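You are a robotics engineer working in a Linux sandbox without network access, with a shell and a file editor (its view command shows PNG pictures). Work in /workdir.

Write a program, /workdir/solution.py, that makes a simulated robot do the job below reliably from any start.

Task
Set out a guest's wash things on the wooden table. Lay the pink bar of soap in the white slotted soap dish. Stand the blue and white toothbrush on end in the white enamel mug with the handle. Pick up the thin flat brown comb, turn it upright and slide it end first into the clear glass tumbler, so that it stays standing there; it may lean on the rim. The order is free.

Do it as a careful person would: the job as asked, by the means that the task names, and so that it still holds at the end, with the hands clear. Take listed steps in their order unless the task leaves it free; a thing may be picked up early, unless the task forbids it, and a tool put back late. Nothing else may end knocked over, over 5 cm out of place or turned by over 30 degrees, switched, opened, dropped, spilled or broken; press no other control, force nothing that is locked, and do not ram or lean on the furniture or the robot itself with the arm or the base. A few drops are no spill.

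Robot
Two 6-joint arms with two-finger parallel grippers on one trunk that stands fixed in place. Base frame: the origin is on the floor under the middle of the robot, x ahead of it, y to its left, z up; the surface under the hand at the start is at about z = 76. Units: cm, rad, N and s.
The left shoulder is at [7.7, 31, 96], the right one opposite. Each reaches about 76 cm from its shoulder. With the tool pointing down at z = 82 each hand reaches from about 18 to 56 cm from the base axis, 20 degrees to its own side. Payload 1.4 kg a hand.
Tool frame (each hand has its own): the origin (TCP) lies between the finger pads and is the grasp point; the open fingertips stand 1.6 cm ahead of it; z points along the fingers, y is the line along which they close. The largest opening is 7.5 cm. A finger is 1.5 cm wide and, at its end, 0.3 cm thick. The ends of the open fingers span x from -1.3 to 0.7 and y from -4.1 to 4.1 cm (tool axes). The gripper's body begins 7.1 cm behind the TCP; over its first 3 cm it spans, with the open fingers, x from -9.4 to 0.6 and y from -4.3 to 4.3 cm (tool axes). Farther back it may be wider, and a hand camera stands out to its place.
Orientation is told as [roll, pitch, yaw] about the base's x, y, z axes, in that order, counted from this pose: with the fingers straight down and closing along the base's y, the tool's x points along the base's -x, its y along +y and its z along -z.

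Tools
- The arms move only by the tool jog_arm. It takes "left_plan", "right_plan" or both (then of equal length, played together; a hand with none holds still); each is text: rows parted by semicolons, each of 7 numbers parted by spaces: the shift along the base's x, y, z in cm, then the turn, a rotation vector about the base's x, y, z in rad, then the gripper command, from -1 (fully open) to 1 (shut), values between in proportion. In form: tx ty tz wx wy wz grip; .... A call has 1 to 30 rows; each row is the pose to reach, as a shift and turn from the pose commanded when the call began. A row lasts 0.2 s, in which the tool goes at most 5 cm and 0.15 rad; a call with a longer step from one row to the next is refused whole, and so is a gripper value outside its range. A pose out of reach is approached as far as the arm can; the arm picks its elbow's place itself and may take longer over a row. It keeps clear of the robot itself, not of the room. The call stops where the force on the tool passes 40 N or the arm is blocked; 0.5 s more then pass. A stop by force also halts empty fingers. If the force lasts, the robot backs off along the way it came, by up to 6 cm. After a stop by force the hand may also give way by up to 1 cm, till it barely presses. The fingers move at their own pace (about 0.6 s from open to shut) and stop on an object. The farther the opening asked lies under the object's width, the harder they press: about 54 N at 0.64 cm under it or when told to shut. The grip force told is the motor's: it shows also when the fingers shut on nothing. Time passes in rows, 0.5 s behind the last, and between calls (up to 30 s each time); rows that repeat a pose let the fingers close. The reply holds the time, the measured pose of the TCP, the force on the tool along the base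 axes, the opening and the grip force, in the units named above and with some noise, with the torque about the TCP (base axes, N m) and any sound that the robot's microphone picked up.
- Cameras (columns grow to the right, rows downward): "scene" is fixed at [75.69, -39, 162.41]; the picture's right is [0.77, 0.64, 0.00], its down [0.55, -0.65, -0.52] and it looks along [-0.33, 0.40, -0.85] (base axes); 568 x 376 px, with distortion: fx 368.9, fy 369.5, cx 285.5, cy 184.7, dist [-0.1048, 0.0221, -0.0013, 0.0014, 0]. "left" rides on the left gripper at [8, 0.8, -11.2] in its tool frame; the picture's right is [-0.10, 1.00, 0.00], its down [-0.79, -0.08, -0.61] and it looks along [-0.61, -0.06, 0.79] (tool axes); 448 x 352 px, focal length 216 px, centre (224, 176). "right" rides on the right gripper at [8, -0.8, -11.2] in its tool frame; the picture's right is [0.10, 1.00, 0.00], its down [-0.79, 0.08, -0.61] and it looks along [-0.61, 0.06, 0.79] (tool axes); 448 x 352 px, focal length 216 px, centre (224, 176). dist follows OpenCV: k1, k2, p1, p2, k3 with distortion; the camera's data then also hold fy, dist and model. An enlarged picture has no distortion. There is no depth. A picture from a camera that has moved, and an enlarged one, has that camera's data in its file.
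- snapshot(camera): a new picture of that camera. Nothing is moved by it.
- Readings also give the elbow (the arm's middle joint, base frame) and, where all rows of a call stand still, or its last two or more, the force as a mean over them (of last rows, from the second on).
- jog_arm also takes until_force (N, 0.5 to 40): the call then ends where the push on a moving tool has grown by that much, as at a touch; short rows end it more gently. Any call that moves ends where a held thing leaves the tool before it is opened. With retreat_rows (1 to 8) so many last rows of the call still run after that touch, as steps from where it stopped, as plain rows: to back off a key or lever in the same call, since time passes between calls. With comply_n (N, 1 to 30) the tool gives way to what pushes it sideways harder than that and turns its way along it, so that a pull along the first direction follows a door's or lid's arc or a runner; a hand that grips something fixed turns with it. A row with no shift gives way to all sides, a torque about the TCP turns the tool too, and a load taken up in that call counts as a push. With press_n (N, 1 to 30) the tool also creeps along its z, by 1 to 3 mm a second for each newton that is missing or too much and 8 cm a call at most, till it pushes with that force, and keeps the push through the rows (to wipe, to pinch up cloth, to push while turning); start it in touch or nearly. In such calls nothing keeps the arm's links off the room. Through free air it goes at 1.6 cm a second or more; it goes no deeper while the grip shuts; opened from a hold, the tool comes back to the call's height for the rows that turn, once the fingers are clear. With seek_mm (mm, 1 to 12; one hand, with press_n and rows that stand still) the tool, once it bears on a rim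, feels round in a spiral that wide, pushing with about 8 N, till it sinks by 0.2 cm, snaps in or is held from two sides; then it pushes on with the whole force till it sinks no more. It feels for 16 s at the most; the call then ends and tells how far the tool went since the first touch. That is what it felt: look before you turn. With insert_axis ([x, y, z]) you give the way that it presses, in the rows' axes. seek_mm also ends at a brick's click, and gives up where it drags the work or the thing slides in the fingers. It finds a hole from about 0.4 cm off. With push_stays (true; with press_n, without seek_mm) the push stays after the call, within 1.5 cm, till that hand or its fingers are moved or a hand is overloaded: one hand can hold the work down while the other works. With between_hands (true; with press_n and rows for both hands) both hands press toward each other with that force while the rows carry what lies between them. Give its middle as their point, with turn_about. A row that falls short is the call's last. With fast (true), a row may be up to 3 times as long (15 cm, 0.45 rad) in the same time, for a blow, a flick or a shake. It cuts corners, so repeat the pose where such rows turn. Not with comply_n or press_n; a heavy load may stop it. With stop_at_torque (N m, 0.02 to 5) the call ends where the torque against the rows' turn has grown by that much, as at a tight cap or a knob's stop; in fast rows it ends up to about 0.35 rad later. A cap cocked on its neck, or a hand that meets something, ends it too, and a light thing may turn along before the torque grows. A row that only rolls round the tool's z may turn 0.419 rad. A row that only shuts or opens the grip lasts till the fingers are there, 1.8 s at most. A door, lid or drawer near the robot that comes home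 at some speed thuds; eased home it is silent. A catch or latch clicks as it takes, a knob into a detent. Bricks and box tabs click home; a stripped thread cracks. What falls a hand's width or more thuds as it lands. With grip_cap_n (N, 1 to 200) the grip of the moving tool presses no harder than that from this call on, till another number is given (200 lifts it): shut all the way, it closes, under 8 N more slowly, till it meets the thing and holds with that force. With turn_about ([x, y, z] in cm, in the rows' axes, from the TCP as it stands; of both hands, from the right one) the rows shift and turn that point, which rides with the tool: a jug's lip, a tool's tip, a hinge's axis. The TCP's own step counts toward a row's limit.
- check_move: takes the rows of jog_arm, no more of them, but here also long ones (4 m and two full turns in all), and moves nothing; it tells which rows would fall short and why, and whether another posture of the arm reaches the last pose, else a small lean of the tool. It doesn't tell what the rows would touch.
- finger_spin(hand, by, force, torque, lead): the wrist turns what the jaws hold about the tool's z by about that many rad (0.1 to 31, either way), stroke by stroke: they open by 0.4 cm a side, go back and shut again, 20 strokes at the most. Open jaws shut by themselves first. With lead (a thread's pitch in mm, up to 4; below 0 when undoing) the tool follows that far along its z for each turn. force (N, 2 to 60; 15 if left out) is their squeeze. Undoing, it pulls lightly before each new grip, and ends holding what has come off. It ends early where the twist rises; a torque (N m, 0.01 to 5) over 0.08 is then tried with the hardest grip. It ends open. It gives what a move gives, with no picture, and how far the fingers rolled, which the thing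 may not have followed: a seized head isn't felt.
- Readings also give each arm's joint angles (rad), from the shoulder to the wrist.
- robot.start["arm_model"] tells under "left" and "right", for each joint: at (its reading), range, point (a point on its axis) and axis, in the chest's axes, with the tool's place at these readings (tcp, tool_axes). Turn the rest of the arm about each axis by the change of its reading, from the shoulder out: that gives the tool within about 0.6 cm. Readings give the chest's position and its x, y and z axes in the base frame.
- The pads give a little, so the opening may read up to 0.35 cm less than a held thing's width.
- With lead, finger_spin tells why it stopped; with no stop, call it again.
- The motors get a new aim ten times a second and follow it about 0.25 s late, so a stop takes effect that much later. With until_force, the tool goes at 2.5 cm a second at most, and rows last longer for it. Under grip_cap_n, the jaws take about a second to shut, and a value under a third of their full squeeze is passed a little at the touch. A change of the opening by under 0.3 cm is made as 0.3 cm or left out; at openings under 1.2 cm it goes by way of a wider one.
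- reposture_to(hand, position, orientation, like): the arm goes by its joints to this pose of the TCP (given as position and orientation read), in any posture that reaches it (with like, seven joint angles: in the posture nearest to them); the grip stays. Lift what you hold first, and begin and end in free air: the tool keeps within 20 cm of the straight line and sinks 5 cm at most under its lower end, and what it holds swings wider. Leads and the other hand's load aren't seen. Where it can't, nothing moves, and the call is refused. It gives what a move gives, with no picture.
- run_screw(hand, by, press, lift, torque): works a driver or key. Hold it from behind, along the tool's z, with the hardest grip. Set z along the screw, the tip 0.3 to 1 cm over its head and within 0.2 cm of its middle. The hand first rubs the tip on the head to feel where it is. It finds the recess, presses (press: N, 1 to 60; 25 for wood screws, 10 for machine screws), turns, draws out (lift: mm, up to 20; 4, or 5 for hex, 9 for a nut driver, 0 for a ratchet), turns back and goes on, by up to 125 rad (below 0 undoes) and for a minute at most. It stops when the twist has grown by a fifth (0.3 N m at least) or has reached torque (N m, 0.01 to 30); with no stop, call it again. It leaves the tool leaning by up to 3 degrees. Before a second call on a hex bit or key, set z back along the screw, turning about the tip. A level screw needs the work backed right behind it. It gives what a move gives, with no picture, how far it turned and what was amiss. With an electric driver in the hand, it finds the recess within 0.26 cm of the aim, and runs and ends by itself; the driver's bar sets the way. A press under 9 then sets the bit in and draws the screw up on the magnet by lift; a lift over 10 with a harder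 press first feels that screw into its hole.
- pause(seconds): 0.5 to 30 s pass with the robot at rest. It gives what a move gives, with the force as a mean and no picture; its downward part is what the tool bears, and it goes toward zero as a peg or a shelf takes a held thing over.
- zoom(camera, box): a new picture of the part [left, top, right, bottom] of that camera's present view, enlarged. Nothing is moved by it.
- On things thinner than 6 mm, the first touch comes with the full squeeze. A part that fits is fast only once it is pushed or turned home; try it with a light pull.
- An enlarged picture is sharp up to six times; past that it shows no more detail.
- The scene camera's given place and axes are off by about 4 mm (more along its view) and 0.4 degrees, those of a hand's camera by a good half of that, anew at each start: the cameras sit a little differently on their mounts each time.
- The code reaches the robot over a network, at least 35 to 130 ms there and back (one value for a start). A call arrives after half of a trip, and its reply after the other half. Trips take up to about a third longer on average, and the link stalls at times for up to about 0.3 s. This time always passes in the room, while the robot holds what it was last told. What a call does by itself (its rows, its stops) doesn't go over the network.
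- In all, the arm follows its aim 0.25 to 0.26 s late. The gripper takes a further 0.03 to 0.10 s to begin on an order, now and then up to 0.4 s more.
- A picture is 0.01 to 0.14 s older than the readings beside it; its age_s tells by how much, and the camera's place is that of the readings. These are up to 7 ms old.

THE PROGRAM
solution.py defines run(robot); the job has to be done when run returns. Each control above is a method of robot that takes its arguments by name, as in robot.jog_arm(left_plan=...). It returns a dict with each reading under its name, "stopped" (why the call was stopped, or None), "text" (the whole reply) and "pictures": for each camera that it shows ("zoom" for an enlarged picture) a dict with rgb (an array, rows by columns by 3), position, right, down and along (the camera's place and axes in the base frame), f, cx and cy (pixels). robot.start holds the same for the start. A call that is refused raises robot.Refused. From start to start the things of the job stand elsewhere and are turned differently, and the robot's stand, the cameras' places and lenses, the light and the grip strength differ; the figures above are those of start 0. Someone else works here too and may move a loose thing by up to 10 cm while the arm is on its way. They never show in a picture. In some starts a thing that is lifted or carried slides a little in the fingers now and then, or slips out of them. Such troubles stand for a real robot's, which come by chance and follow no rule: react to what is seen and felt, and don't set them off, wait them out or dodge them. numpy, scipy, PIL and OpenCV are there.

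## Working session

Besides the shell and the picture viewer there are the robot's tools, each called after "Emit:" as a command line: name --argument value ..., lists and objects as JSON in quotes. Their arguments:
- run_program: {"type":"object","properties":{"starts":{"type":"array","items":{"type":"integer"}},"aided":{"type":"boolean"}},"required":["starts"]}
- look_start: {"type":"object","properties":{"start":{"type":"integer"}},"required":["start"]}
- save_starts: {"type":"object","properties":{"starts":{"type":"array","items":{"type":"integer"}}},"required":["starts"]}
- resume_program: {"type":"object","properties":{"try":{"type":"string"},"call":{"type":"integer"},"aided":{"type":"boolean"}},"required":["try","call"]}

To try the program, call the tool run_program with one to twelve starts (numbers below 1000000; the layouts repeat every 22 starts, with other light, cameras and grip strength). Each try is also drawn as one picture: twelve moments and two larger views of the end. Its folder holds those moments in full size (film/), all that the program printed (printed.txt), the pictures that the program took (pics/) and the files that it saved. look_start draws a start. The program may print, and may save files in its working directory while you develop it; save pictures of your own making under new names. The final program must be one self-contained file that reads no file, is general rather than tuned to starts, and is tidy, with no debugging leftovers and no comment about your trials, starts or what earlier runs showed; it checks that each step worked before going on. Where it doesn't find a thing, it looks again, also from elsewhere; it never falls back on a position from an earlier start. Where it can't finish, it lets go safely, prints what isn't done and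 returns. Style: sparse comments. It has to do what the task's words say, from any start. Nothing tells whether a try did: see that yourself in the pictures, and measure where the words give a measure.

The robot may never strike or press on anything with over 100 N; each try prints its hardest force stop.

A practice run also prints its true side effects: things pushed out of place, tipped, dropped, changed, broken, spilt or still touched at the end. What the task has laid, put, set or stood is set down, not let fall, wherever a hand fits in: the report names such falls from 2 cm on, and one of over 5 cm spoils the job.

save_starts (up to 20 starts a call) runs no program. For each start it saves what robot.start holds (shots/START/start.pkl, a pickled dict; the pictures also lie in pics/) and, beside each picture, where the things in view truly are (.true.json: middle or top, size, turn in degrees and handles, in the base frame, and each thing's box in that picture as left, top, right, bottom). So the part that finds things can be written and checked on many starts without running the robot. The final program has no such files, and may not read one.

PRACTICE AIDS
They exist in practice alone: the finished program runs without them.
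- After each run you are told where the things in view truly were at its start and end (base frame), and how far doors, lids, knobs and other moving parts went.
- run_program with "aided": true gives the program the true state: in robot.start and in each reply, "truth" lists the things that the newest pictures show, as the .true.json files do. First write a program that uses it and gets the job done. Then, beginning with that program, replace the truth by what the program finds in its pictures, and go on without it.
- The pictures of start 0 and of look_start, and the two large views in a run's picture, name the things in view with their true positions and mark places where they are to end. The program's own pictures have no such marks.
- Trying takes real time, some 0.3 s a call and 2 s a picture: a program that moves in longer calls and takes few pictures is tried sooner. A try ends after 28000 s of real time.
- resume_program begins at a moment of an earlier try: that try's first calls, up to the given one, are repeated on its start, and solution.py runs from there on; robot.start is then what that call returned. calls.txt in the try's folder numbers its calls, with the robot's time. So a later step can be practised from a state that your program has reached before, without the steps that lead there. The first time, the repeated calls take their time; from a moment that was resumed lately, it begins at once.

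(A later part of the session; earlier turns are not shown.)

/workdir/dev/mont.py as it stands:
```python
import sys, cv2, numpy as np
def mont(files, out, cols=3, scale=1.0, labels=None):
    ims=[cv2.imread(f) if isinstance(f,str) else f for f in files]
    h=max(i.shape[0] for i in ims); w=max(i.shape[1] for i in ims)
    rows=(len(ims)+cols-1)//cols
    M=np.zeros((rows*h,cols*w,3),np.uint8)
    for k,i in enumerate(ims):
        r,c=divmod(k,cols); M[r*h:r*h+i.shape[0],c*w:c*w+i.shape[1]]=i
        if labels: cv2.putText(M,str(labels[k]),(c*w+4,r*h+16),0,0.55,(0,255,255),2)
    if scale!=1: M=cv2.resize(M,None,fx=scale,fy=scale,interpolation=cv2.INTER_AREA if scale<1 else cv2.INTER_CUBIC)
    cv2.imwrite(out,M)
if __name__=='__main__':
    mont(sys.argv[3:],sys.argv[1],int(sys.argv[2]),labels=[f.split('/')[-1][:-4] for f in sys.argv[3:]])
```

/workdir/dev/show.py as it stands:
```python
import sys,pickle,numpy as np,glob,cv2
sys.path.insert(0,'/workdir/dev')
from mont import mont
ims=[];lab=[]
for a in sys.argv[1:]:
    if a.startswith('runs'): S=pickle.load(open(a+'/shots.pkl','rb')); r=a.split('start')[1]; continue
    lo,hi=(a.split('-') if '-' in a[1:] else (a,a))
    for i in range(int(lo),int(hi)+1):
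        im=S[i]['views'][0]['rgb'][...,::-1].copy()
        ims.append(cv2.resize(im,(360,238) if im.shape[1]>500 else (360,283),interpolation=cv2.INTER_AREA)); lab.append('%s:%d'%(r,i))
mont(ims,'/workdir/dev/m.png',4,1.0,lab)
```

Emit:
run_program --starts '[222,223,224,225,226,227,228,229,230,231,232]'

```text
start 222: the program ran to its end; ended at 253 s after 154 calls; force stops 0; side effects: none; picture: runs/035_start222/film.png
truly, at the start (base frame, cm): bar of soap middle [43.4, 6.9, 77.5], turned -95.0 degrees; soap dish top [54.7, -1.6, 77.0], turned 116.0 degrees; toothbrush middle [27.0, -37.2, 76.8], turned -53.0 degrees; comb middle [32.7, -4.2, 76.2], turned 107.0 degrees; tumbler top [28.3, -19.3, 77.2], turned -98.0 degrees; tumbler middle [28.3, -19.3, 80.6], turned -98.0 degrees; sponge middle [50.0, 37.0, 77.6]; nail brush middle [48.0, 49.0, 77.7], turned -15.0 degrees; enamel mug middle [52.2, -35.9, 80.0], turned 142.0 degrees; wipes pack flap middle [37.7, -55.3, 79.7], turned to -0.0 degrees (shut 0.0, open 176.0); wipes pack middle [37.7, -55.4, 77.8], turned -170.0 degrees; wet wipe middle [37.8, -55.8, 78.3], its own corners [[45.8, -49.2, 78.3], [28.0, -52.2, 78.3], [28.7, -55.9, 78.4], [46.4, -52.9, 78.4]], 66% lying open; soap dish middle [54.7, -1.6, 77.2], turned 116.0 degrees; waste tub middle [63.0, 55.0, 81.3], turned -90.0 degrees
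truly, at the end (base frame, cm): bar of soap middle [54.6, -1.5, 78.4], turned -65.0 degrees; soap dish top [54.7, -1.6, 77.0], turned 116.0 degrees; toothbrush middle [55.9, -35.5, 83.7], turned 33.0 degrees; comb middle [29.7, -17.4, 84.6], turned 53.0 degrees; wipes pack flap middle [37.7, -55.3, 79.7], turned to -0.0 degrees (shut 0.0, open 176.0); wet wipe middle [37.8, -55.8, 78.3], its own corners [[45.8, -49.2, 78.3], [28.0, -52.2, 78.3], [28.7, -55.9, 78.4], [46.4, -52.9, 78.4]], 66% lying open; wipes pack middle [37.7, -55.4, 77.8], turned -170.0 degrees; tumbler middle [28.3, -19.3, 80.6], turned -98.0 degrees
truly, parts that move: wipes pack flap turns from 0 (shut) to 176 (open) degrees: -0 at the start, -0 to -0 on the way, -0 at the end; shampoo bottle lid turns from 0 (shut) to 150 (open) degrees: -0 at the start, -0 to -0 on the way, -0 at the end; body wash bottle lid turns from 0 (shut) to 150 (open) degrees: -0 at the start, -0 to -0 on the way, -0 at the end
Trouble: the right arm was stopped: stopped in row 7 (right hand): the held thing left the tool; the commanded pose is now the measured one.
The soap is in the dish.
The toothbrush is in the mug.
The comb is in the tumbler.

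start 223: the program ran to its end; ended at 257 s after 155 calls; force stops 0; side effects: none; picture: runs/035_start223/film.png
truly, at the start (base frame, cm): bar of soap middle [51.7, 10.5, 77.5], turned -121.0 degrees; soap dish top [58.9, -2.3, 77.0], turned 16.0 degrees; toothbrush middle [24.9, -35.1, 76.8], turned 116.0 degrees; comb middle [25.7, 9.3, 76.2], turned 152.0 degrees; tumbler top [29.2, -16.8, 77.2], turned 10.0 degrees; tumbler middle [29.2, -16.8, 80.6], turned 10.0 degrees; nail brush middle [48.0, 49.0, 77.7], turned -15.0 degrees; sponge middle [50.0, 37.0, 77.6]; enamel mug middle [62.2, -24.2, 80.0], turned 95.0 degrees; wipes pack flap middle [37.7, -55.3, 79.7], turned to -0.0 degrees (shut 0.0, open 176.0); wipes pack middle [37.7, -55.4, 77.8], turned -170.0 degrees; wet wipe middle [37.8, -55.8, 78.3], its own corners [[45.8, -49.2, 78.3], [28.0, -52.2, 78.3], [28.7, -55.9, 78.4], [46.4, -52.9, 78.4]], 66% lying open; waste tub middle [63.0, 55.0, 81.3], turned -90.0 degrees; soap dish middle [58.9, -2.3, 77.2], turned 16.0 degrees
truly, at the end (base frame, cm): bar of soap middle [59.1, -2.4, 78.4], turned -163.0 degrees; soap dish top [58.9, -2.3, 77.0], turned 16.0 degrees; toothbrush middle [65.8, -25.2, 85.9], turned 9.0 degrees; comb middle [29.6, -19.7, 85.8], turned 99.0 degrees; wipes pack flap middle [37.7, -55.3, 79.7], turned to -0.0 degrees (shut 0.0, open 176.0); wet wipe middle [37.8, -55.8, 78.3], its own corners [[45.8, -49.2, 78.3], [28.0, -52.2, 78.3], [28.7, -55.9, 78.4], [46.4, -52.9, 78.4]], 66% lying open; wipes pack middle [37.7, -55.4, 77.8], turned -170.0 degrees
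truly, parts that move: wipes pack flap turns from 0 (shut) to 176 (open) degrees: -0 at the start, -0 to -0 on the way, -0 at the end; shampoo bottle lid turns from 0 (shut) to 150 (open) degrees: -0 at the start, -0 to -0 on the way, -0 at the end
The soap is in the dish.
The toothbrush is in the mug.
The comb is in the tumbler.

start 224: the program ran to its end; ended at 333 s after 189 calls; force stops 0; side effects: none; picture: runs/035_start224/film.png
truly, at the start (base frame, cm): bar of soap middle [53.1, 16.6, 77.5], turned -142.0 degrees; soap dish top [58.8, -0.3, 77.0], turned -137.0 degrees; toothbrush middle [31.5, -29.4, 76.8], turned -51.0 degrees; mug top [66.6, -21.3, 76.4], turned 35.0 degrees; comb middle [35.8, 9.2, 76.2], turned 0.0 degrees; tumbler top [43.2, -13.5, 77.2], turned 94.0 degrees; tumbler middle [43.2, -13.5, 80.6], turned 94.0 degrees; nail brush middle [48.0, 54.0, 77.7], turned -15.0 degrees; sponge middle [50.0, 42.0, 77.6]; wipes pack flap middle [37.7, -50.3, 79.7], turned to -0.0 degrees (shut 0.0, open 176.0); waste tub middle [63.0, 60.0, 81.3], turned -90.0 degrees; soap dish middle [58.8, -0.3, 77.2], turned -137.0 degrees; wipes pack middle [37.7, -50.4, 77.8], turned -170.0 degrees; wet wipe middle [37.8, -50.8, 78.3], its own corners [[45.8, -44.2, 78.3], [28.0, -47.2, 78.3], [28.7, -50.9, 78.4], [46.4, -47.9, 78.4]], 66% lying open; enamel mug middle [67.8, -20.4, 80.0], turned 35.0 degrees
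truly, at the end (base frame, cm): bar of soap middle [58.9, -0.6, 78.4], turned -155.0 degrees; soap dish top [58.8, -0.3, 77.0], turned -140.0 degrees; toothbrush middle [69.9, -20.3, 85.9], turned 25.0 degrees; mug top [66.9, -21.2, 76.4], turned 36.0 degrees; comb middle [43.0, -15.9, 84.6], turned -94.0 degrees; tumbler top [43.2, -13.5, 77.2], turned 94.0 degrees; wipes pack flap middle [37.7, -50.3, 79.7], turned to -0.0 degrees (shut 0.0, open 176.0); wet wipe middle [37.8, -50.8, 78.3], its own corners [[45.8, -44.2, 78.3], [28.0, -47.2, 78.3], [28.7, -50.9, 78.4], [46.4, -47.9, 78.4]], 66% lying open; wipes pack middle [37.7, -50.4, 77.8], turned -170.0 degrees
truly, parts that move: wipes pack flap turns from 0 (shut) to 176 (open) degrees: -0 at the start, -0 to -0 on the way, -0 at the end; shampoo bottle lid turns from 0 (shut) to 150 (open) degrees: -0 at the start, -0 to -0 on the way, -0 at the end
Trouble: the left arm was stopped: stopped in row 8 (left hand): the held thing left the tool; the commanded pose is now the measured one.
Trouble: the soap had to be pushed into the open first.
Trouble: the left arm does not reach there.
Trouble: the left arm was stopped: stopped in row 8 (left hand): the held thing left the tool; the commanded pose is now the measured one.
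Trouble: the soap had to be pushed into the open first.
The soap is in the dish.
The toothbrush is in the mug.
The comb is in the tumbler.

start 225: the program ran to its end; ended at 212 s after 132 calls; force stops 0; side effects: none; picture: runs/035_start225/film.png
truly, at the start (base frame, cm): bar of soap middle [52.4, 23.5, 77.5], turned -154.0 degrees; soap dish top [56.8, 4.3, 77.0], turned -131.0 degrees; toothbrush middle [30.3, -32.0, 76.8], turned 143.0 degrees; comb middle [24.3, 3.6, 76.2], turned 68.0 degrees; tumbler top [37.2, -9.4, 77.2], turned 51.0 degrees; tumbler middle [37.2, -9.4, 80.6], turned 51.0 degrees; enamel mug middle [53.6, -19.4, 80.0], turned -94.0 degrees; sponge middle [50.0, 42.0, 77.6]; nail brush middle [48.0, 54.0, 77.7], turned -15.0 degrees; wipes pack flap middle [37.7, -50.3, 79.7], turned to -0.0 degrees (shut 0.0, open 176.0); wipes pack middle [37.7, -50.4, 77.8], turned -170.0 degrees; wet wipe middle [37.8, -50.8, 78.3], its own corners [[45.8, -44.2, 78.3], [28.0, -47.2, 78.3], [28.7, -50.9, 78.4], [46.4, -47.9, 78.4]], 66% lying open; soap dish middle [56.8, 4.3, 77.2], turned -131.0 degrees
truly, at the end (base frame, cm): bar of soap middle [56.7, 3.9, 78.4], turned -129.0 degrees; soap dish top [56.8, 4.3, 77.0], turned -131.0 degrees; toothbrush middle [57.1, -17.5, 85.9], turned -12.0 degrees; comb middle [37.7, -12.3, 85.9], turned -81.0 degrees; tumbler top [37.2, -9.4, 77.2], turned 51.0 degrees; wipes pack flap middle [37.7, -50.3, 79.7], turned to -0.0 degrees (shut 0.0, open 176.0); wet wipe middle [37.8, -50.8, 78.3], its own corners [[45.8, -44.2, 78.3], [28.0, -47.2, 78.3], [28.7, -50.9, 78.4], [46.4, -47.9, 78.4]], 66% lying open; wipes pack middle [37.7, -50.4, 77.8], turned -170.0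 degrees
truly, parts that move: wipes pack flap turns from 0 (shut) to 176 (open) degrees: -0 at the start, -0 to -0 on the way, -0 at the end; shampoo bottle lid turns from 0 (shut) to 150 (open) degrees: -0 at the start, -0 to -0 on the way, -0 at the end
Trouble: the toothbrush is not where it was.
The soap is in the dish.
The toothbrush is in the mug.
The comb is in the tumbler.

start 226: the program ran to its end; ended at 235 s after 145 calls; force stops 0; side effects: none; picture: runs/035_start226/film.png
truly, at the start (base frame, cm): bar of soap middle [57.9, 30.3, 77.5], turned 149.0 degrees; soap dish top [64.6, 8.3, 77.0], turned 128.0 degrees; toothbrush middle [50.7, -27.4, 76.8], turned -69.0 degrees; mug top [71.8, -21.8, 76.4], turned 81.0 degrees; comb middle [33.5, 8.8, 76.2], turned 71.0 degrees; tumbler middle [52.5, -7.9, 80.6], turned 137.0 degrees; nail brush middle [53.0, 54.0, 77.7], turned -15.0 degrees; sponge middle [55.0, 42.0, 77.6]; wipes pack flap middle [42.7, -50.3, 79.7], turned to -0.0 degrees (shut 0.0, open 176.0); wipes pack middle [42.7, -50.4, 77.8], turned -170.0 degrees; wet wipe middle [42.8, -50.8, 78.3], its own corners [[50.8, -44.2, 78.3], [33.0, -47.2, 78.3], [33.7, -50.9, 78.4], [51.4, -47.9, 78.4]], 66% lying open; enamel mug middle [72.0, -20.3, 80.0], turned 81.0 degrees; soap dish middle [64.6, 8.3, 77.2], turned 128.0 degrees
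truly, at the end (base frame, cm): bar of soap middle [64.4, 8.2, 78.4], turned 128.0 degrees; soap dish top [64.6, 8.3, 77.0], turned 128.0 degrees; toothbrush middle [75.0, -20.5, 85.9], turned 16.0 degrees; comb middle [54.4, -10.2, 85.9], turned -51.0 degrees; wipes pack flap middle [42.7, -50.3, 79.7], turned to -0.0 degrees (shut 0.0, open 176.0); wet wipe middle [42.8, -50.8, 78.3], its own corners [[50.8, -44.2, 78.3], [33.0, -47.2, 78.3], [33.7, -50.9, 78.4], [51.4, -47.9, 78.4]], 66% lying open; wipes pack middle [42.7, -50.4, 77.8], turned -170.0 degrees
truly, parts that move: wipes pack flap turns from 0 (shut) to 176 (open) degrees: -0 at the start, -0 to -0 on the way, -0 at the end; shampoo bottle lid turns from 0 (shut) to 150 (open) degrees: -0 at the start, -0 to -0 on the way, -0 at the end; soap pump slides from 0 (shut) to 13 (open) mm: -0 at the start, -0 to -0 on the way, -0 at the end
Trouble: the left arm was stopped: stopped in row 7 (left hand): the held thing left the tool; the commanded pose is now the measured one.
The soap is in the dish.
The toothbrush is in the mug.
The comb is in the tumbler.

start 227: the program ran to its end; ended at 240 s after 150 calls; force stops 0; side effects: none; picture: runs/035_start227/film.png
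truly, at the start (base frame, cm): bar of soap middle [41.6, 27.0, 77.5], turned -90.0 degrees; soap dish top [56.8, 9.1, 77.0], turned -4.0 degrees; toothbrush middle [42.9, -20.2, 76.8], turned 6.0 degrees; mug top [60.2, -13.8, 76.4], turned 77.0 degrees; comb middle [32.0, 14.6, 76.2], turned 92.0 degrees; tumbler top [37.6, 0.3, 77.2], turned -92.0 degrees; tumbler middle [37.6, 0.3, 80.6], turned -92.0 degrees; soap dish middle [56.8, 9.1, 77.2], turned -4.0 degrees; enamel mug middle [60.5, -12.4, 80.0], turned 77.0 degrees; wipes pack flap middle [52.7, -45.3, 79.7], turned to -0.0 degrees (shut 0.0, open 176.0); wipes pack middle [52.7, -45.4, 77.8], turned -170.0 degrees; wet wipe middle [52.8, -45.8, 78.3], its own corners [[60.8, -39.2, 78.3], [43.0, -42.2, 78.3], [43.7, -45.9, 78.4], [61.4, -42.9, 78.4]], 66% lying open; sponge middle [65.0, 47.0, 77.6]
truly, at the end (base frame, cm): bar of soap middle [56.8, 9.1, 78.4], turned 177.0 degrees; soap dish top [56.8, 9.1, 77.0], turned -4.0 degrees; toothbrush middle [62.3, -12.2, 83.8], turned 39.0 degrees; mug top [60.2, -13.8, 76.4], turned 77.0 degrees; comb middle [37.9, -2.1, 84.6], turned -83.0 degrees
truly, parts that move: wipes pack flap turns from 0 (shut) to 176 (open) degrees: -0 at the start, -0 to -0 on the way, -0 at the end; shampoo bottle lid turns from 0 (shut) to 150 (open) degrees: -0 at the start, -0 to -0 on the way, -0 at the end
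Trouble: the soap is not where it was.
The soap is in the dish.
The toothbrush is in the mug.
The comb is in the tumbler.

start 228: the program ran to its end; ended at 198 s after 120 calls; force stops 0; side effects: none; picture: runs/035_start228/film.png
truly, at the start (base frame, cm): bar of soap middle [43.9, 26.0, 77.5], turned 90.0 degrees; soap dish top [56.9, 20.5, 77.0], turned 9.0 degrees; toothbrush middle [22.8, -27.3, 76.8], turned -89.0 degrees; mug top [53.5, -2.6, 76.4], turned 96.0 degrees; comb middle [25.7, 17.3, 76.2], turned 4.0 degrees; tumbler top [26.5, 2.5, 77.2], turned -35.0 degrees; tumbler middle [26.5, 2.5, 80.6], turned -35.0 degrees; enamel mug middle [53.3, -1.1, 80.0], turned 96.0 degrees; sponge middle [50.0, 37.0, 77.6]; soap dish middle [56.9, 20.5, 77.2], turned 9.0 degrees; nail brush middle [48.0, 49.0, 77.7], turned -15.0 degrees
truly, at the end (base frame, cm): bar of soap middle [56.8, 20.4, 78.4], turned -171.0 degrees; soap dish top [56.9, 20.5, 77.0], turned 9.0 degrees; toothbrush middle [56.1, -0.3, 85.9], turned 40.0 degrees; comb middle [26.1, -0.4, 85.8], turned -99.0 degrees; tumbler top [26.5, 2.5, 77.2], turned -35.0 degrees; wipes pack flap middle [37.7, -55.3, 79.7], turned to -0.0 degrees (shut 0.0, open 176.0); wet wipe middle [37.8, -55.8, 78.3], its own corners [[45.8, -49.2, 78.3], [28.0, -52.2, 78.3], [28.7, -55.9, 78.4], [46.4, -52.9, 78.4]], 66% lying open; wipes pack middle [37.7, -55.4, 77.8], turned -170.0 degrees; nail brush middle [48.0, 49.0, 77.7], turned -15.0 degrees
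truly, parts that move: soap pump slides from 0 (shut) to 13 (open) mm: -0 at the start, -0 to -0 on the way, -0 at the end; wipes pack flap turns from 0 (shut) to 176 (open) degrees: -0 at the start, -0 to -0 on the way, -0 at the end; shampoo bottle lid turns from 0 (shut) to 150 (open) degrees: -0 at the start, -0 to -0 on the way, -0 at the end
The soap is in the dish.
The toothbrush is in the mug.
The comb is in the tumbler.

start 229: the program ran to its end; ended at 206 s after 124 calls; force stops 0; side effects: none; picture: runs/035_start229/film.png
truly, at the start (base frame, cm): bar of soap middle [50.8, 27.2, 77.5], turned 73.0 degrees; soap dish top [55.9, 13.3, 77.0], turned 163.0 degrees; toothbrush middle [28.5, -27.4, 76.8], turned 37.0 degrees; comb middle [38.6, 19.3, 76.2], turned 96.0 degrees; tumbler top [30.5, 2.6, 77.2], turned -137.0 degrees; tumbler middle [30.5, 2.6, 80.6], turned -137.0 degrees; nail brush middle [48.0, 54.0, 77.7], turned -15.0 degrees; enamel mug middle [50.2, -10.1, 80.0], turned -52.0 degrees; sponge middle [50.0, 42.0, 77.6]; soap dish middle [55.9, 13.3, 77.2], turned 163.0 degrees; waste tub middle [63.0, 60.0, 81.3], turned -90.0 degrees
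truly, at the end (base frame, cm): bar of soap middle [55.7, 13.3, 78.4], turned -15.0 degrees; soap dish top [55.9, 13.3, 77.0], turned 163.0 degrees; toothbrush middle [51.7, -6.4, 85.9], turned 41.0 degrees; mug top [49.5, -8.7, 76.4], turned -53.0 degrees; comb middle [30.7, 0.2, 84.7], turned -86.0 degrees; wipes pack flap middle [37.7, -50.3, 79.7], turned to -0.0 degrees (shut 0.0, open 176.0); wet wipe middle [37.8, -50.8, 78.3], its own corners [[45.8, -44.2, 78.3], [28.0, -47.2, 78.3], [28.7, -50.9, 78.4], [46.4, -47.9, 78.4]], 66% lying open; wipes pack middle [37.7, -50.4, 77.8], turned -170.0 degrees; nail brush middle [48.0, 54.0, 77.7], turned -15.0 degrees
truly, parts that move: wipes pack flap turns from 0 (shut) to 176 (open) degrees: -0 at the start, -0 to -0 on the way, -0 at the end; shampoo bottle lid turns from 0 (shut) to 150 (open) degrees: -0 at the start, -0 to -0 on the way, -0 at the end; soap pump slides from 0 (shut) to 13 (open) mm: -0 at the start, -0 to -0 on the way, -0 at the end
The soap is in the dish.
The toothbrush is in the mug.
The comb is in the tumbler.

start 230: the program ran to its end; ended at 234 s after 144 calls; force stops 0; side effects: none; picture: runs/035_start230/film.png
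truly, at the start (base frame, cm): bar of soap middle [60.1, 24.5, 77.5], turned 117.0 degrees; soap dish top [58.6, 0.8, 77.0], turned 127.0 degrees; toothbrush middle [23.9, -25.1, 76.8], turned -13.0 degrees; comb middle [31.8, 3.3, 76.2], turned -85.0 degrees; tumbler top [44.3, 4.4, 77.2], turned -18.0 degrees; enamel mug middle [56.3, -28.2, 80.0], turned 174.0 degrees; nail brush middle [48.0, 49.0, 77.7], turned -15.0 degrees; tumbler middle [44.3, 4.4, 80.6], turned -18.0 degrees; sponge middle [50.0, 37.0, 77.6]; soap dish middle [58.6, 0.8, 77.2], turned 127.0 degrees; wipes pack flap middle [37.7, -55.3, 79.7], turned to -0.0 degrees (shut 0.0, open 176.0); wipes pack middle [37.7, -55.4, 77.8], turned -170.0 degrees; wet wipe middle [37.8, -55.8, 78.3], its own corners [[45.8, -49.2, 78.3], [28.0, -52.2, 78.3], [28.7, -55.9, 78.4], [46.4, -52.9, 78.4]], 66% lying open; waste tub middle [63.0, 55.0, 81.3], turned -90.0 degrees
truly, at the end (base frame, cm): bar of soap middle [58.9, 0.8, 78.4], turned 127.0 degrees; soap dish top [58.6, 0.8, 77.0], turned 127.0 degrees; toothbrush middle [60.7, -26.7, 85.9], turned 23.0 degrees; comb middle [47.3, 4.4, 85.8], turned 0.0 degrees; wipes pack flap middle [37.7, -55.3, 79.7], turned to -0.0 degrees (shut 0.0, open 176.0); wet wipe middle [37.8, -55.8, 78.3], its own corners [[45.8, -49.2, 78.3], [28.0, -52.2, 78.3], [28.7, -55.9, 78.4], [46.4, -52.9, 78.4]], 66% lying open; wipes pack middle [37.7, -55.4, 77.8], turned -170.0 degrees
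truly, parts that move: wipes pack flap turns from 0 (shut) to 176 (open) degrees: -0 at the start, -0 to -0 on the way, -0 at the end; shampoo bottle lid turns from 0 (shut) to 150 (open) degrees: -0 at the start, -0 to -0 on the way, -0 at the end; body wash bottle lid turns from 0 (shut) to 150 (open) degrees: -0 at the start, -0 to -0 on the way, -0 at the end
Trouble: the toothbrush is not where it was.
The soap is in the dish.
The toothbrush is in the mug.
The comb is in the tumbler.

start 231: the program ran to its end; ended at 267 s after 159 calls; force stops 0; side effects: none; picture: runs/035_start231/film.png
truly, at the start (base frame, cm): bar of soap middle [41.5, 26.8, 77.5], turned 112.0 degrees; soap dish top [49.0, 12.5, 77.0], turned 180.0 degrees; toothbrush middle [21.9, -25.1, 76.8], turned 111.0 degrees; mug top [40.0, -13.1, 76.4], turned 65.0 degrees; comb middle [25.4, 12.5, 76.2], turned 29.0 degrees; wipes pack flap middle [37.7, -50.3, 79.7], turned to -0.0 degrees (shut 0.0, open 176.0); wipes pack middle [37.7, -50.3, 77.8], turned -170.0 degrees; wet wipe middle [37.8, -50.8, 78.3], its own corners [[45.8, -44.2, 78.3], [28.0, -47.2, 78.3], [28.7, -50.9, 78.4], [46.4, -47.9, 78.4]], 66% lying open; enamel mug middle [40.6, -11.7, 80.0], turned 65.0 degrees; tumbler middle [19.9, -7.3, 80.6], turned -93.0 degrees; sponge middle [50.0, 42.0, 77.6]; soap dish middle [49.0, 12.5, 77.2], turned 180.0 degrees; nail brush middle [48.0, 54.0, 77.7], turned -15.0 degrees
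truly, at the end (base frame, cm): bar of soap middle [48.9, 12.5, 78.4], turned -180.0 degrees; soap dish top [49.0, 12.5, 77.0], turned 180.0 degrees; toothbrush middle [41.7, -10.5, 85.9], turned 56.0 degrees; comb middle [19.5, -9.7, 84.6], turned -102.0 degrees; wipes pack flap middle [37.7, -50.3, 79.7], turned to -0.0 degrees (shut 0.0, open 176.0); wet wipe middle [37.8, -50.8, 78.3], its own corners [[45.8, -44.2, 78.3], [28.0, -47.2, 78.3], [28.7, -50.9, 78.4], [46.4, -47.9, 78.4]], 66% lying open; wipes pack middle [37.7, -50.3, 77.8], turned -170.0 degrees
truly, parts that move: wipes pack flap turns from 0 (shut) to 176 (open) degrees: -0 at the start, -0 to -0 on the way, -0 at the end; shampoo bottle lid turns from 0 (shut) to 150 (open) degrees: -0 at the start, -0 to -0 on the way, -0 at the end
Trouble: the soap is not where it was.
The soap is in the dish.
The toothbrush is in the mug.
The comb is in the tumbler.

start 232: the program ran to its end; ended at 223 s after 142 calls; force stops 0; side effects: none; picture: runs/035_start232/film.png
truly, at the start (base frame, cm): bar of soap middle [47.1, 22.0, 77.5], turned 136.0 degrees; soap dish top [55.1, 7.3, 77.0], turned -123.0 degrees; toothbrush middle [34.8, -13.0, 76.8], turned -78.0 degrees; mug top [58.8, -21.7, 76.4], turned 124.0 degrees; comb middle [29.5, 19.4, 76.2], turned 66.0 degrees; tumbler middle [43.2, -11.0, 80.6], turned -180.0 degrees; nail brush middle [53.0, 54.0, 77.7], turned -15.0 degrees; sponge middle [55.0, 42.0, 77.6]; enamel mug middle [58.0, -20.5, 80.0], turned 124.0 degrees; soap dish middle [55.1, 7.3, 77.2], turned -123.0 degrees; wipes pack flap middle [42.7, -50.3, 79.7], turned to -0.0 degrees (shut 0.0, open 176.0); wipes pack middle [42.7, -50.4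, 77.8], turned -170.0 degrees; wet wipe middle [42.8, -50.8, 78.3], its own corners [[50.8, -44.2, 78.3], [33.0, -47.2, 78.3], [33.7, -50.9, 78.4], [51.4, -47.9, 78.4]], 66% lying open
truly, at the end (base frame, cm): bar of soap middle [55.2, 7.3, 78.4], turned 58.0 degrees; soap dish top [55.1, 7.3, 77.0], turned -123.0 degrees; toothbrush middle [62.3, -22.2, 85.9], turned -3.0 degrees; mug top [59.2, -21.8, 76.4], turned 124.0 degrees; comb middle [45.2, -12.3, 84.6], turned -35.0 degrees; wipes pack flap middle [42.7, -50.3, 79.7], turned to -0.0 degrees (shut 0.0, open 176.0); wet wipe middle [42.8, -50.8, 78.3], its own corners [[50.8, -44.2, 78.3], [33.0, -47.2, 78.3], [33.7, -50.9, 78.4], [51.4, -47.9, 78.4]], 66% lying open; wipes pack middle [42.7, -50.4, 77.8], turned -170.0 degrees
truly, parts that move: wipes pack flap turns from 0 (shut) to 176 (open) degrees: -0 at the start, -0 to -0 on the way, -0 at the end; shampoo bottle lid turns from 0 (shut) to 150 (open) degrees: -0 at the start, -0 to -0 on the way, -0 at the end
Trouble: the toothbrush is not where it was.
The soap is in the dish.
The toothbrush is in the mug.
The comb is in the tumbler.
```

```bash
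cd /workdir && python dev/sm.py runs/035_*; sed -n '/^plan/,$p' runs/035_start224/log.txt | grep -v "^register\|^settle\|^scene\|^hand\|^table" | cut -c1-170 | head -75
```

```text
035_start222 T82 
   soap 2.0l T72 T60 H49 C56 
   toot 1.4r T85 T86 H59 H37 L32(-1.18) L13(1.64) C51 
   comb 3.3r T47 T47 « row 7 (right hand): the held thing left the tool» 
   comb 3.8r T55 T49 H43 H43 C37 R18 R72 R50
035_start223 T79 
   soap 2.0r T71 T65 H36 C59 
   toot 2.5r>table T83 T82 H58(-0.6,-0.5,-8°) 
   toot 2.1r>table H55 
   toot 1.5r T81 T79 H59 H50 L45(0.01) C42 
   comb 1.4l T66 T66 H41 H37 C50 R46 R74 R33
035_start224 T79 
   soap 5.1l T80 T76 « row 8 (left hand): the held thing left the tool» T48 
   soap NONE 
   soap NONE «the soap had to be pushed into the open first.» T78 
   soap 8.2l T58 T46 «the left arm does not reach there.» 
   soap 4.9l « row 8 (left hand): the held thing left the tool» T72 
   soap NONE 
   soap NONE «the soap had to be pushed into the open first.» T69 
   soap 5.8l T74 T56 H35 C59 
   toot 2.3r T83 T82 H57 H25 L27(-0.08) C27 
   comb 1.6l T62 T61 H45 H48 C49 R46 R69 R30
035_start225 T80 
   soap 3.0l T69 T72 H33 C61 
   toot 2.3r>table T00 T02 «the toothbrush is not where it was.» 
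   toot 1.4r T83 T82 H50 H39 L41(-0.45) C46 
   comb 1.2l T37 T42 H42 H43(-1.0,-0.8,1°) C39 R39 R60 R31
035_start226 T73 
   soap 2.3l T71 T64 « row 7 (left hand): the held thing left the tool» T72 
   soap 2.3l T72 T64 H59(0.6,0.0,11°) C63 
   toot 3.1r T83 T81 H57 H22 L21(-0.07) C30 
   comb 1.1l T51 T52 H43 H43 C47 R37 R69 R33
035_start227 T72 
   soap 1.9l T06 T04 «the soap is not where it was.» T72 
   soap 1.7l T74 T65 H36 C64 
   toot 4.8r T81 T79 H57 H18 L13(2.07) L14(2.33) C34 
   comb 1.1l T51 T57 H38 H38 C45 R48 R77 R30
035_start228 T75 
   soap 1.5l T76 T70 H37 C54 
   toot 2.4r !reach T80 T79 H61 H38 L41(-0.03) C43 
   comb 1.5l T59 T60 H45 H45 C45 R51 R74 R32
035_start229 T74 
   soap 1.5l T74 T70 H27 C61 
   toot 1.3r T83 T82 H54 H40 L35(-0.18) C48 
   comb 1.2l T62 T59 H44(-1.0,0.4,1°) H46 C33 R22 R73 R54
035_start230 T81 
   soap 3.6l T81 T79 H38 C62 
   toot 1.3r T83 T03 T12 «the toothbrush is not where it was.» 
   toot 1.3r T85 T85 H56 H35 L34(-0.05) C37 
   comb 1.8l T59 T50 H42 H40 C37 R23 R72 R24
035_start231 T80 
   soap 1.4l T81 T01 T26 «the soap is not where it was.» T66 
   soap 1.4l T82 T81 H45 C68 
   toot 3.2r>table T79 T67 H43 
   toot 1.9r T86 T80 H70 H34 L29(-0.12) C23 
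   comb 1.6l T56 T57 H38 H41 C50 R43 R76 R32
035_start232 T69 
   soap 2.2l T85 T82 H37 C58 
   toot 1.3r T82 T11 T14 «the toothbrush is not where it was.» 
   toot 1.4r T81 T78 H46 H45 L47(0.16) C45 
   comb 1.1l T58 T53 H42(-0.1,-0.2,-6°) 
   comb 0.3l H40 H45 C44 R37 R66 R23
plan ==== soap 5.1 left flip0 lean 24 along -0.4 -> dish [59.2   0.15 79.  ] dn 31 (5.3s)
  #36 t69.3 l n19  d=[ 43.73 -37.76 -15.73] tool=[52.91 16.65 85.37] F=[-7.  3. -0.] gap 7.50 gf 0  
fit_on_table soap 0.80 d=[ 0.  -0.   1.1] at [53.5 16.8 77.5] tilt 0 | true None (0.1s)
  #38 t71.3 l n4  d=[ 0.1  -0.18 -2.87] tool=[53.31 16.65 82.85] F=[ 0. -0.  2.] gap 7.50 gf 0  
  #39 t72.4 l n2  d=[-0.14 -0.05 -0.72] tool=[52.97 16.69 81.64] F=[-3.  2.  0.] gap 7.50 gf 0  
  #40 t73.4 l n2  d=[ 0.2  -0.08  0.47] tool=[53.08 16.58 81.83] F=[-7.  3.  0.] gap 7.50 gf 0  
fit_on_table soap 0.76 d=[-0.   0.   0.6] at [53.4 16.8 77.5] tilt 0 | true None (0.1s)
  #42 t76.2 l n6 {'until_force': 18} d=[-0.13  0.03 -3.76] tool=[53.44 16.54 78.81] F=[-0.  0.  1.] gap 7.50 gf 0  
  #43 t77.2 l n2  d=[-0.31  0.06 -0.69] tool=[53.01 16.63 78.  ] F=[-1.  0.  2.] gap 7.50 gf 0  
  #44 t78.1 l n2  d=[ 0.12 -0.03  0.12] tool=[52.93 16.68 77.83] F=[-5.  3.  1.] gap 7.50 gf 0  
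  #45 t80.1 l n3 {'grip_cap_n': 30} d=[0. 0. 0.] tool=[52.95 16.68 77.88] F=[ 2. -0.  1.] gap 5.39 gf 30  
  #46 t82.3 l n8  d=[0.2  0.03 7.56] tool=[52.6  16.83 83.69] F=[-0.  1. -4.] gap 5.39 gf 30  
  #47 t85.6 l n9  d=[  5.7  -16.44  -1.66] tool=[58.61  2.29 83.97] F=[ 2. -1.  0.] gap 0.84 gf 0 stopped in row 8 (left hand): the held thing left the tool; the commande
PRINT Trouble: the left arm was stopped: stopped in row 8 (left hand): the held thing left the tool; the commanded pose is now the measured one.
  #48 t86.4 l n1  d=[0. 0. 0.] tool=[58.61  2.3  83.94] F=[ 1. -1. -0.] gap 0.00 gf 31  
  #49 t87.8 l n3  d=[0. 0. 0.] tool=[58.61  2.3  83.95] F=[-1.  2. -0.] gap 2.50 gf 0  
  #50 t89.5 l n6  d=[-1.49 -0.15  5.57] tool=[57.02  2.34 88.1 ] F=[-0.  0. -2.] gap 2.50 gf 0  
  #51 t90.3 r n1  d=[0. 0. 0.] tool=[  9.51 -54.33 100.39] F=[0. 0. 0.] gap 7.50 gf 0  
  #52 t95.7 l n24  d=[-47.8   52.35  11.21] tool=[  8.36  55.53 100.96] F=[1. 3. 1.] gap 7.46 gf 0  
search dish 1.07 [59.32 -0.19 38.96] (0.3s)
search soap 0.95 [57.31  7.47 46.09] (0.1s)
fit_on_table soap 0.48 d=[-0.4  0.  -2.1] at [57.   7.2 77.5] tilt 0 | true None (0.1s)
plan ==== soap NONE (0.0s)
plan ==== soap NONE (0.0s)
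  #55 t102.8 l n23  d=[ 42.47 -50.75 -15.79] tool=[51.47  4.18 85.13] F=[-2.  2.  1.] gap 0.00 gf 12  
  #56 t103.8 l n2  d=[ 0.27 -0.44 -0.11] tool=[51.86  3.76 85.02] F=[-3.  2.  1.] gap 0.00 gf 12  
  #57 t107.3 l n10 {'until_force': 18} d=[-0.28  0.38 -6.88] tool=[52.01  3.76 78.61] F=[1. 1. 3.] gap 0.00 gf 12  
  #58 t108.3 l n2  d=[-0.27 -0.03 -0.59] tool=[51.7   3.8  77.93] F=[ 2. -1.  0.] gap 0.00 gf 12  
  #59 t112.9 l n16 {'until_force': 18} d=[6.97 6.37 0.58] tool=[58.37  9.9  78.47] F=[-6.  1.  1.] gap 0.00 gf 12  
  #60 t115.1 l n8  d=[0.01 0.06 6.99] tool=[58.03 10.16 83.78] F=[-1. -0. -2.] gap 0.00 gf 12  
PRINT Trouble: the soap had to be pushed into the open first.
  #61 t115.9 l n1  d=[0. 0. 0.] tool=[58.04 10.16 83.78] F=[ 0. -0. -2.] gap 0.00 gf 11  
  #62 t117.9 l n7  d=[-1.86  1.51  3.89] tool=[56.71 11.58 88.21] F=[ 2. -1. -2.] gap 0.00 gf 11  
  #63 t118.8 r n1  d=[0. 0. 0.] tool=[  9.51 -54.33 100.39] F=[-0.  1. -0.] gap 7.50 gf 0  
  #64 t123.8 l n22  d=[-47.3   42.89  11.91] tool=[  8.55  55.4  100.9 ] F=[2. 4. 0.] gap 7.50 gf 0  
search dish 1.14 [59.32 -0.04 40.89] (0.3s)
search soap 0.99 [62.56 11.58 38.92] (0.2s)
fit_on_table soap 0.78 d=[ 0.1  0.  -3.1] at [62.7 11.7 77.5] tilt 0 | true None (0.1s)
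plan ==== soap 8.2 left flip0 lean 45 along -0.6 -> dish [59.32 -0.04 78.84] dn 47 (3.3s)
  #67 t133.5 l n23  d=[ 53.01 -43.16 -16.  ] tool=[62.28 11.39 84.95] F=[ 9. -5. -0.] gap 7.50 gf 0  
fit_on_table soap 0.58 d=[ 0.2 -0.   0.9] at [62.8 11.8 77.5] tilt 0 | true None (0.1s)
  #69 t135.8 l n4  d=[ 0.15  0.03 -2.97] tool=[62.6  11.34 82.72] F=[ 6. -3.  2.] gap 7.50 gf 0  
  #70 t136.7 l n2  d=[-0.24  0.06 -0.77] tool=[62.16 11.58 81.45] F=[-6.  4.  1.] gap 7.50 gf 0  
  #71 t137.7 l n2  d=[ 0.2  -0.17  0.49] tool=[62.43 11.45 81.92] F=[-0.  1.  0.] gap 7.50 gf 0  
fit_on_table soap 0.46 d=[-0.1  0.1  1.5] at [62.7 11.8 77.5] tilt 0 | true None (0.2s)
  #73 t140.8 l n6 {'until_force': 18} d=[-0.08  0.1  -3.7 ] tool=[62.41 11.4  78.55] F=[-10.   6.   3.] gap 7.50 gf 0  
  #74 t141.8 l n2  d=[-0.16  0.03 -0.6 ] tool=[62.32 11.47 78.07] F=[ 1. -1.  3.] gap 7.50 gf 0  
  #75 t142.8 l n2  d=[-0.07 -0.04 -0.12] tool=[62.22 11.56 77.74] F=[-12.   6.   2.] gap 7.50 gf 0  
  #76 t144.8 l n3 {'grip_cap_n': 30} d=[0. 0. 0.] tool=[62.24 11.52 77.78] F=[0. 0. 1.] gap 5.38 gf 30  
PRINT Trouble: the left arm does not reach there.
  #77 t145.6 l n1  d=[0. 0. 0.] tool=[62.24 11.52 77.78] F=[ 1. -1.  1.] gap 5.38 gf 30  
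  #78 t146.3 r n1  d=[0. 0. 0.] tool=[  9.5  -54.33 100.39] F=[ 1. -0. -1.] gap 7.50 gf 0  
plan ==== soap 4.9 left flip0 lean 45 along -0.6 -> dish [59.32 -0.04 78.84] dn 47 (0.0s)
  #79 t148.4 l n12  d=[ -3.22 -11.51   5.92] tool=[63.79  8.46 87.12] F=[ 0.  0. -2.] gap 4.34 gf 0 stopped in row 8 (left hand): the held thing left the tool; the comman
PRINT Trouble: the left arm was stopped: stopped in row 8 (left hand): the held thing left the tool; the commanded pose is now the measured one.
  #80 t149.6 l n1  d=[0. 0. 0.] tool=[63.75  8.42 87.26] F=[-3.  2. -0.] gap 1.34 gf 0  
  #81 t151.8 l n3  d=[0. 0. 0.] tool=[63.79  8.52 87.25] F=[ 0. -0. -1.] gap 2.50 gf 0  
  #82 t153.6 l n6  d=[-2.07 -0.87  5.07] tool=[61.63  7.72 90.79] F=[ 0.  1. -2.] gap 2.50 gf 0  
  #83 t154.3 r n1  d=[0. 0. 0.] tool=[  9.5  -54.33 100.39] F=[-0. -0.  1.] gap 7.50 gf 0  
  #84 t159.9 l n24  d=[-52.57  46.91   8.8 ] tool=[  8.29  55.41 101.  ] F=[0. 5. 3.] gap 7.46 gf 0  
search dish 1.14 [59.32 -0.04 40.89] (0.3s)
search soap 0.95 [64.78 10.55 36.18] (0.1s)
fit_on_table soap 0.72 d=[ 0.2 -0.  -4. ] at [64.9 10.6 77.5] tilt 0 | true None (0.1s)
plan ==== soap NONE (0.0s)
plan ==== soap NONE (0.0s)
  #87 t169.8 l n30  d=[ 57.09 -47.89 -15.92] tool=[66.09  6.44 85.88] F=[ 3. -1.  1.] gap 0.00 gf 41  
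  #88 t170.8 l n2  d=[ 0.15  0.2  -0.86] tool=[66.33  6.65 84.98] F=[ 1. -1.  1.] gap 0.00 gf 41  
  #89 t174.2 l n9 {'until_force': 18} d=[-0.16 -0.26 -6.13] tool=[66.33  6.48 78.78] F=[-9.  4.  1.] gap 0.00 gf 42  
  #90 t175.2 l n2  d=[-0.09  0.16 -0.76] tool=[66.23  6.69 77.86] F=[-3.  1.  1.] gap 0.00 gf 42  
  #91 t177.7 l n9 {'until_force': 18} d=[-2.22  3.46  0.73] tool=[64.05  9.6  77.81] F=[ 6. -4. -1.] gap 0.00 gf 42  
  #92 t179.9 l n8  d=[0.01 0.06 6.99] tool=[63.57 10.1  83.72] F=[ 2. -2. -4.] gap 0.00 gf 42  
PRINT Trouble: the soap had to be pushed into the open first.
  #93 t180.7 l n1  d=[0. 0. 0.] tool=[63.58 10.1  83.71] F=[ 1. -0. -2.] gap 0.00 gf 41  
  #94 t182.7 l n7  d=[-2.5  -0.23  3.83] tool=[61.75 10.03 88.12] F=[ 6. -2. -1.] gap 0.00 gf 42  
  #95 t183.4 r n1  d=[0. 0. 0.] tool=[  9.5  -54.34 100.39] F=[-0.  0.  1.] gap 7.50 gf 0  
```

View /workdir/runs/035_start224/film.png

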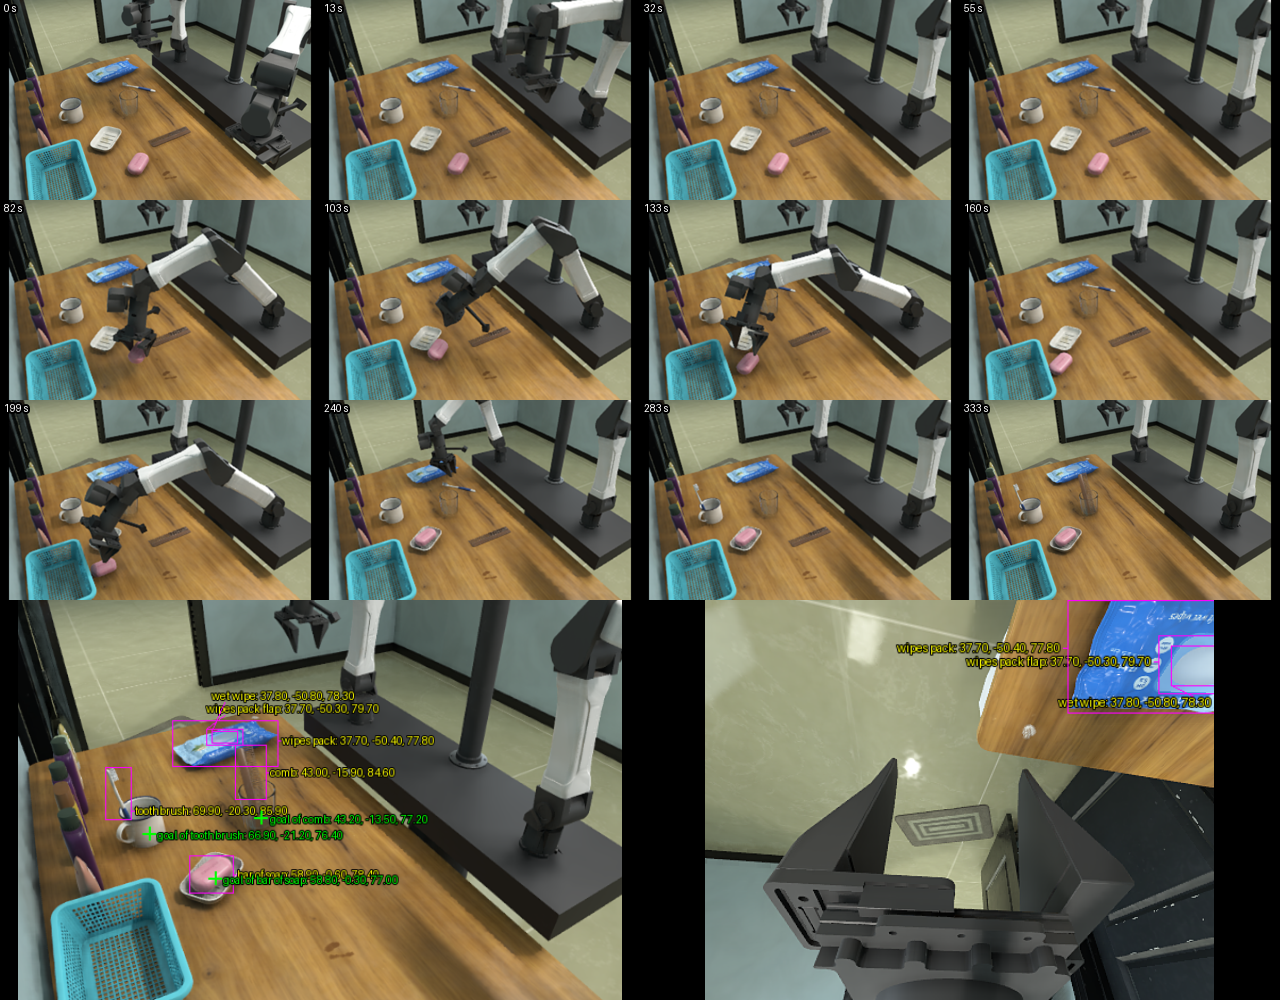

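```bash
cd /workdir && for s in 222 227; do grep -B3 "^fit_let_go" runs/035_start$s/log.txt | grep "^scene\|^hand\|^fit_let" | cut -c1-90; grep -B4 "^fit_in_home toothbrush" runs/035_start$s/log.txt | grep "^scene\|^hand" ; done
```

```text
hand [27] #87 right (0.6s)
scene [28] #88 scene (0.1s)
fit_let_go toothbrush 0.32 aside -1.18 at [ 56.1 -34.8  85.8] tilt 84 | true None (0.4s)
hand [29] #94 right (0.7s)
scene [30] #95 scene (0.1s)
fit_let_go toothbrush 0.13 aside 1.64 at [ 56.2 -35.2  86.2] tilt 81 | true None (0.5s)
hand [31] #102 right (0.6s)
scene [32] #103 scene (0.1s)
hand [31] #98 right (0.1s)
scene [32] #99 scene (0.1s)
fit_let_go toothbrush 0.13 aside 2.07 at [ 63.9 -10.1  85.4] tilt 68 | true None (0.4s)
hand [33] #105 right (0.1s)
scene [34] #106 scene (0.1s)
fit_let_go toothbrush 0.14 aside 2.33 at [ 64.  -10.2  85. ] tilt 65 | true None (0.4s)
hand [35] #113 right (0.1s)
scene [36] #114 scene (0.1s)
```

```bash
cd /workdir && python dev/show.py runs/035_start222 26 28 30 32 25 27 29 31 runs/035_start227 30 32 34 36 29 31 33 35
```

```text
(no output)
```

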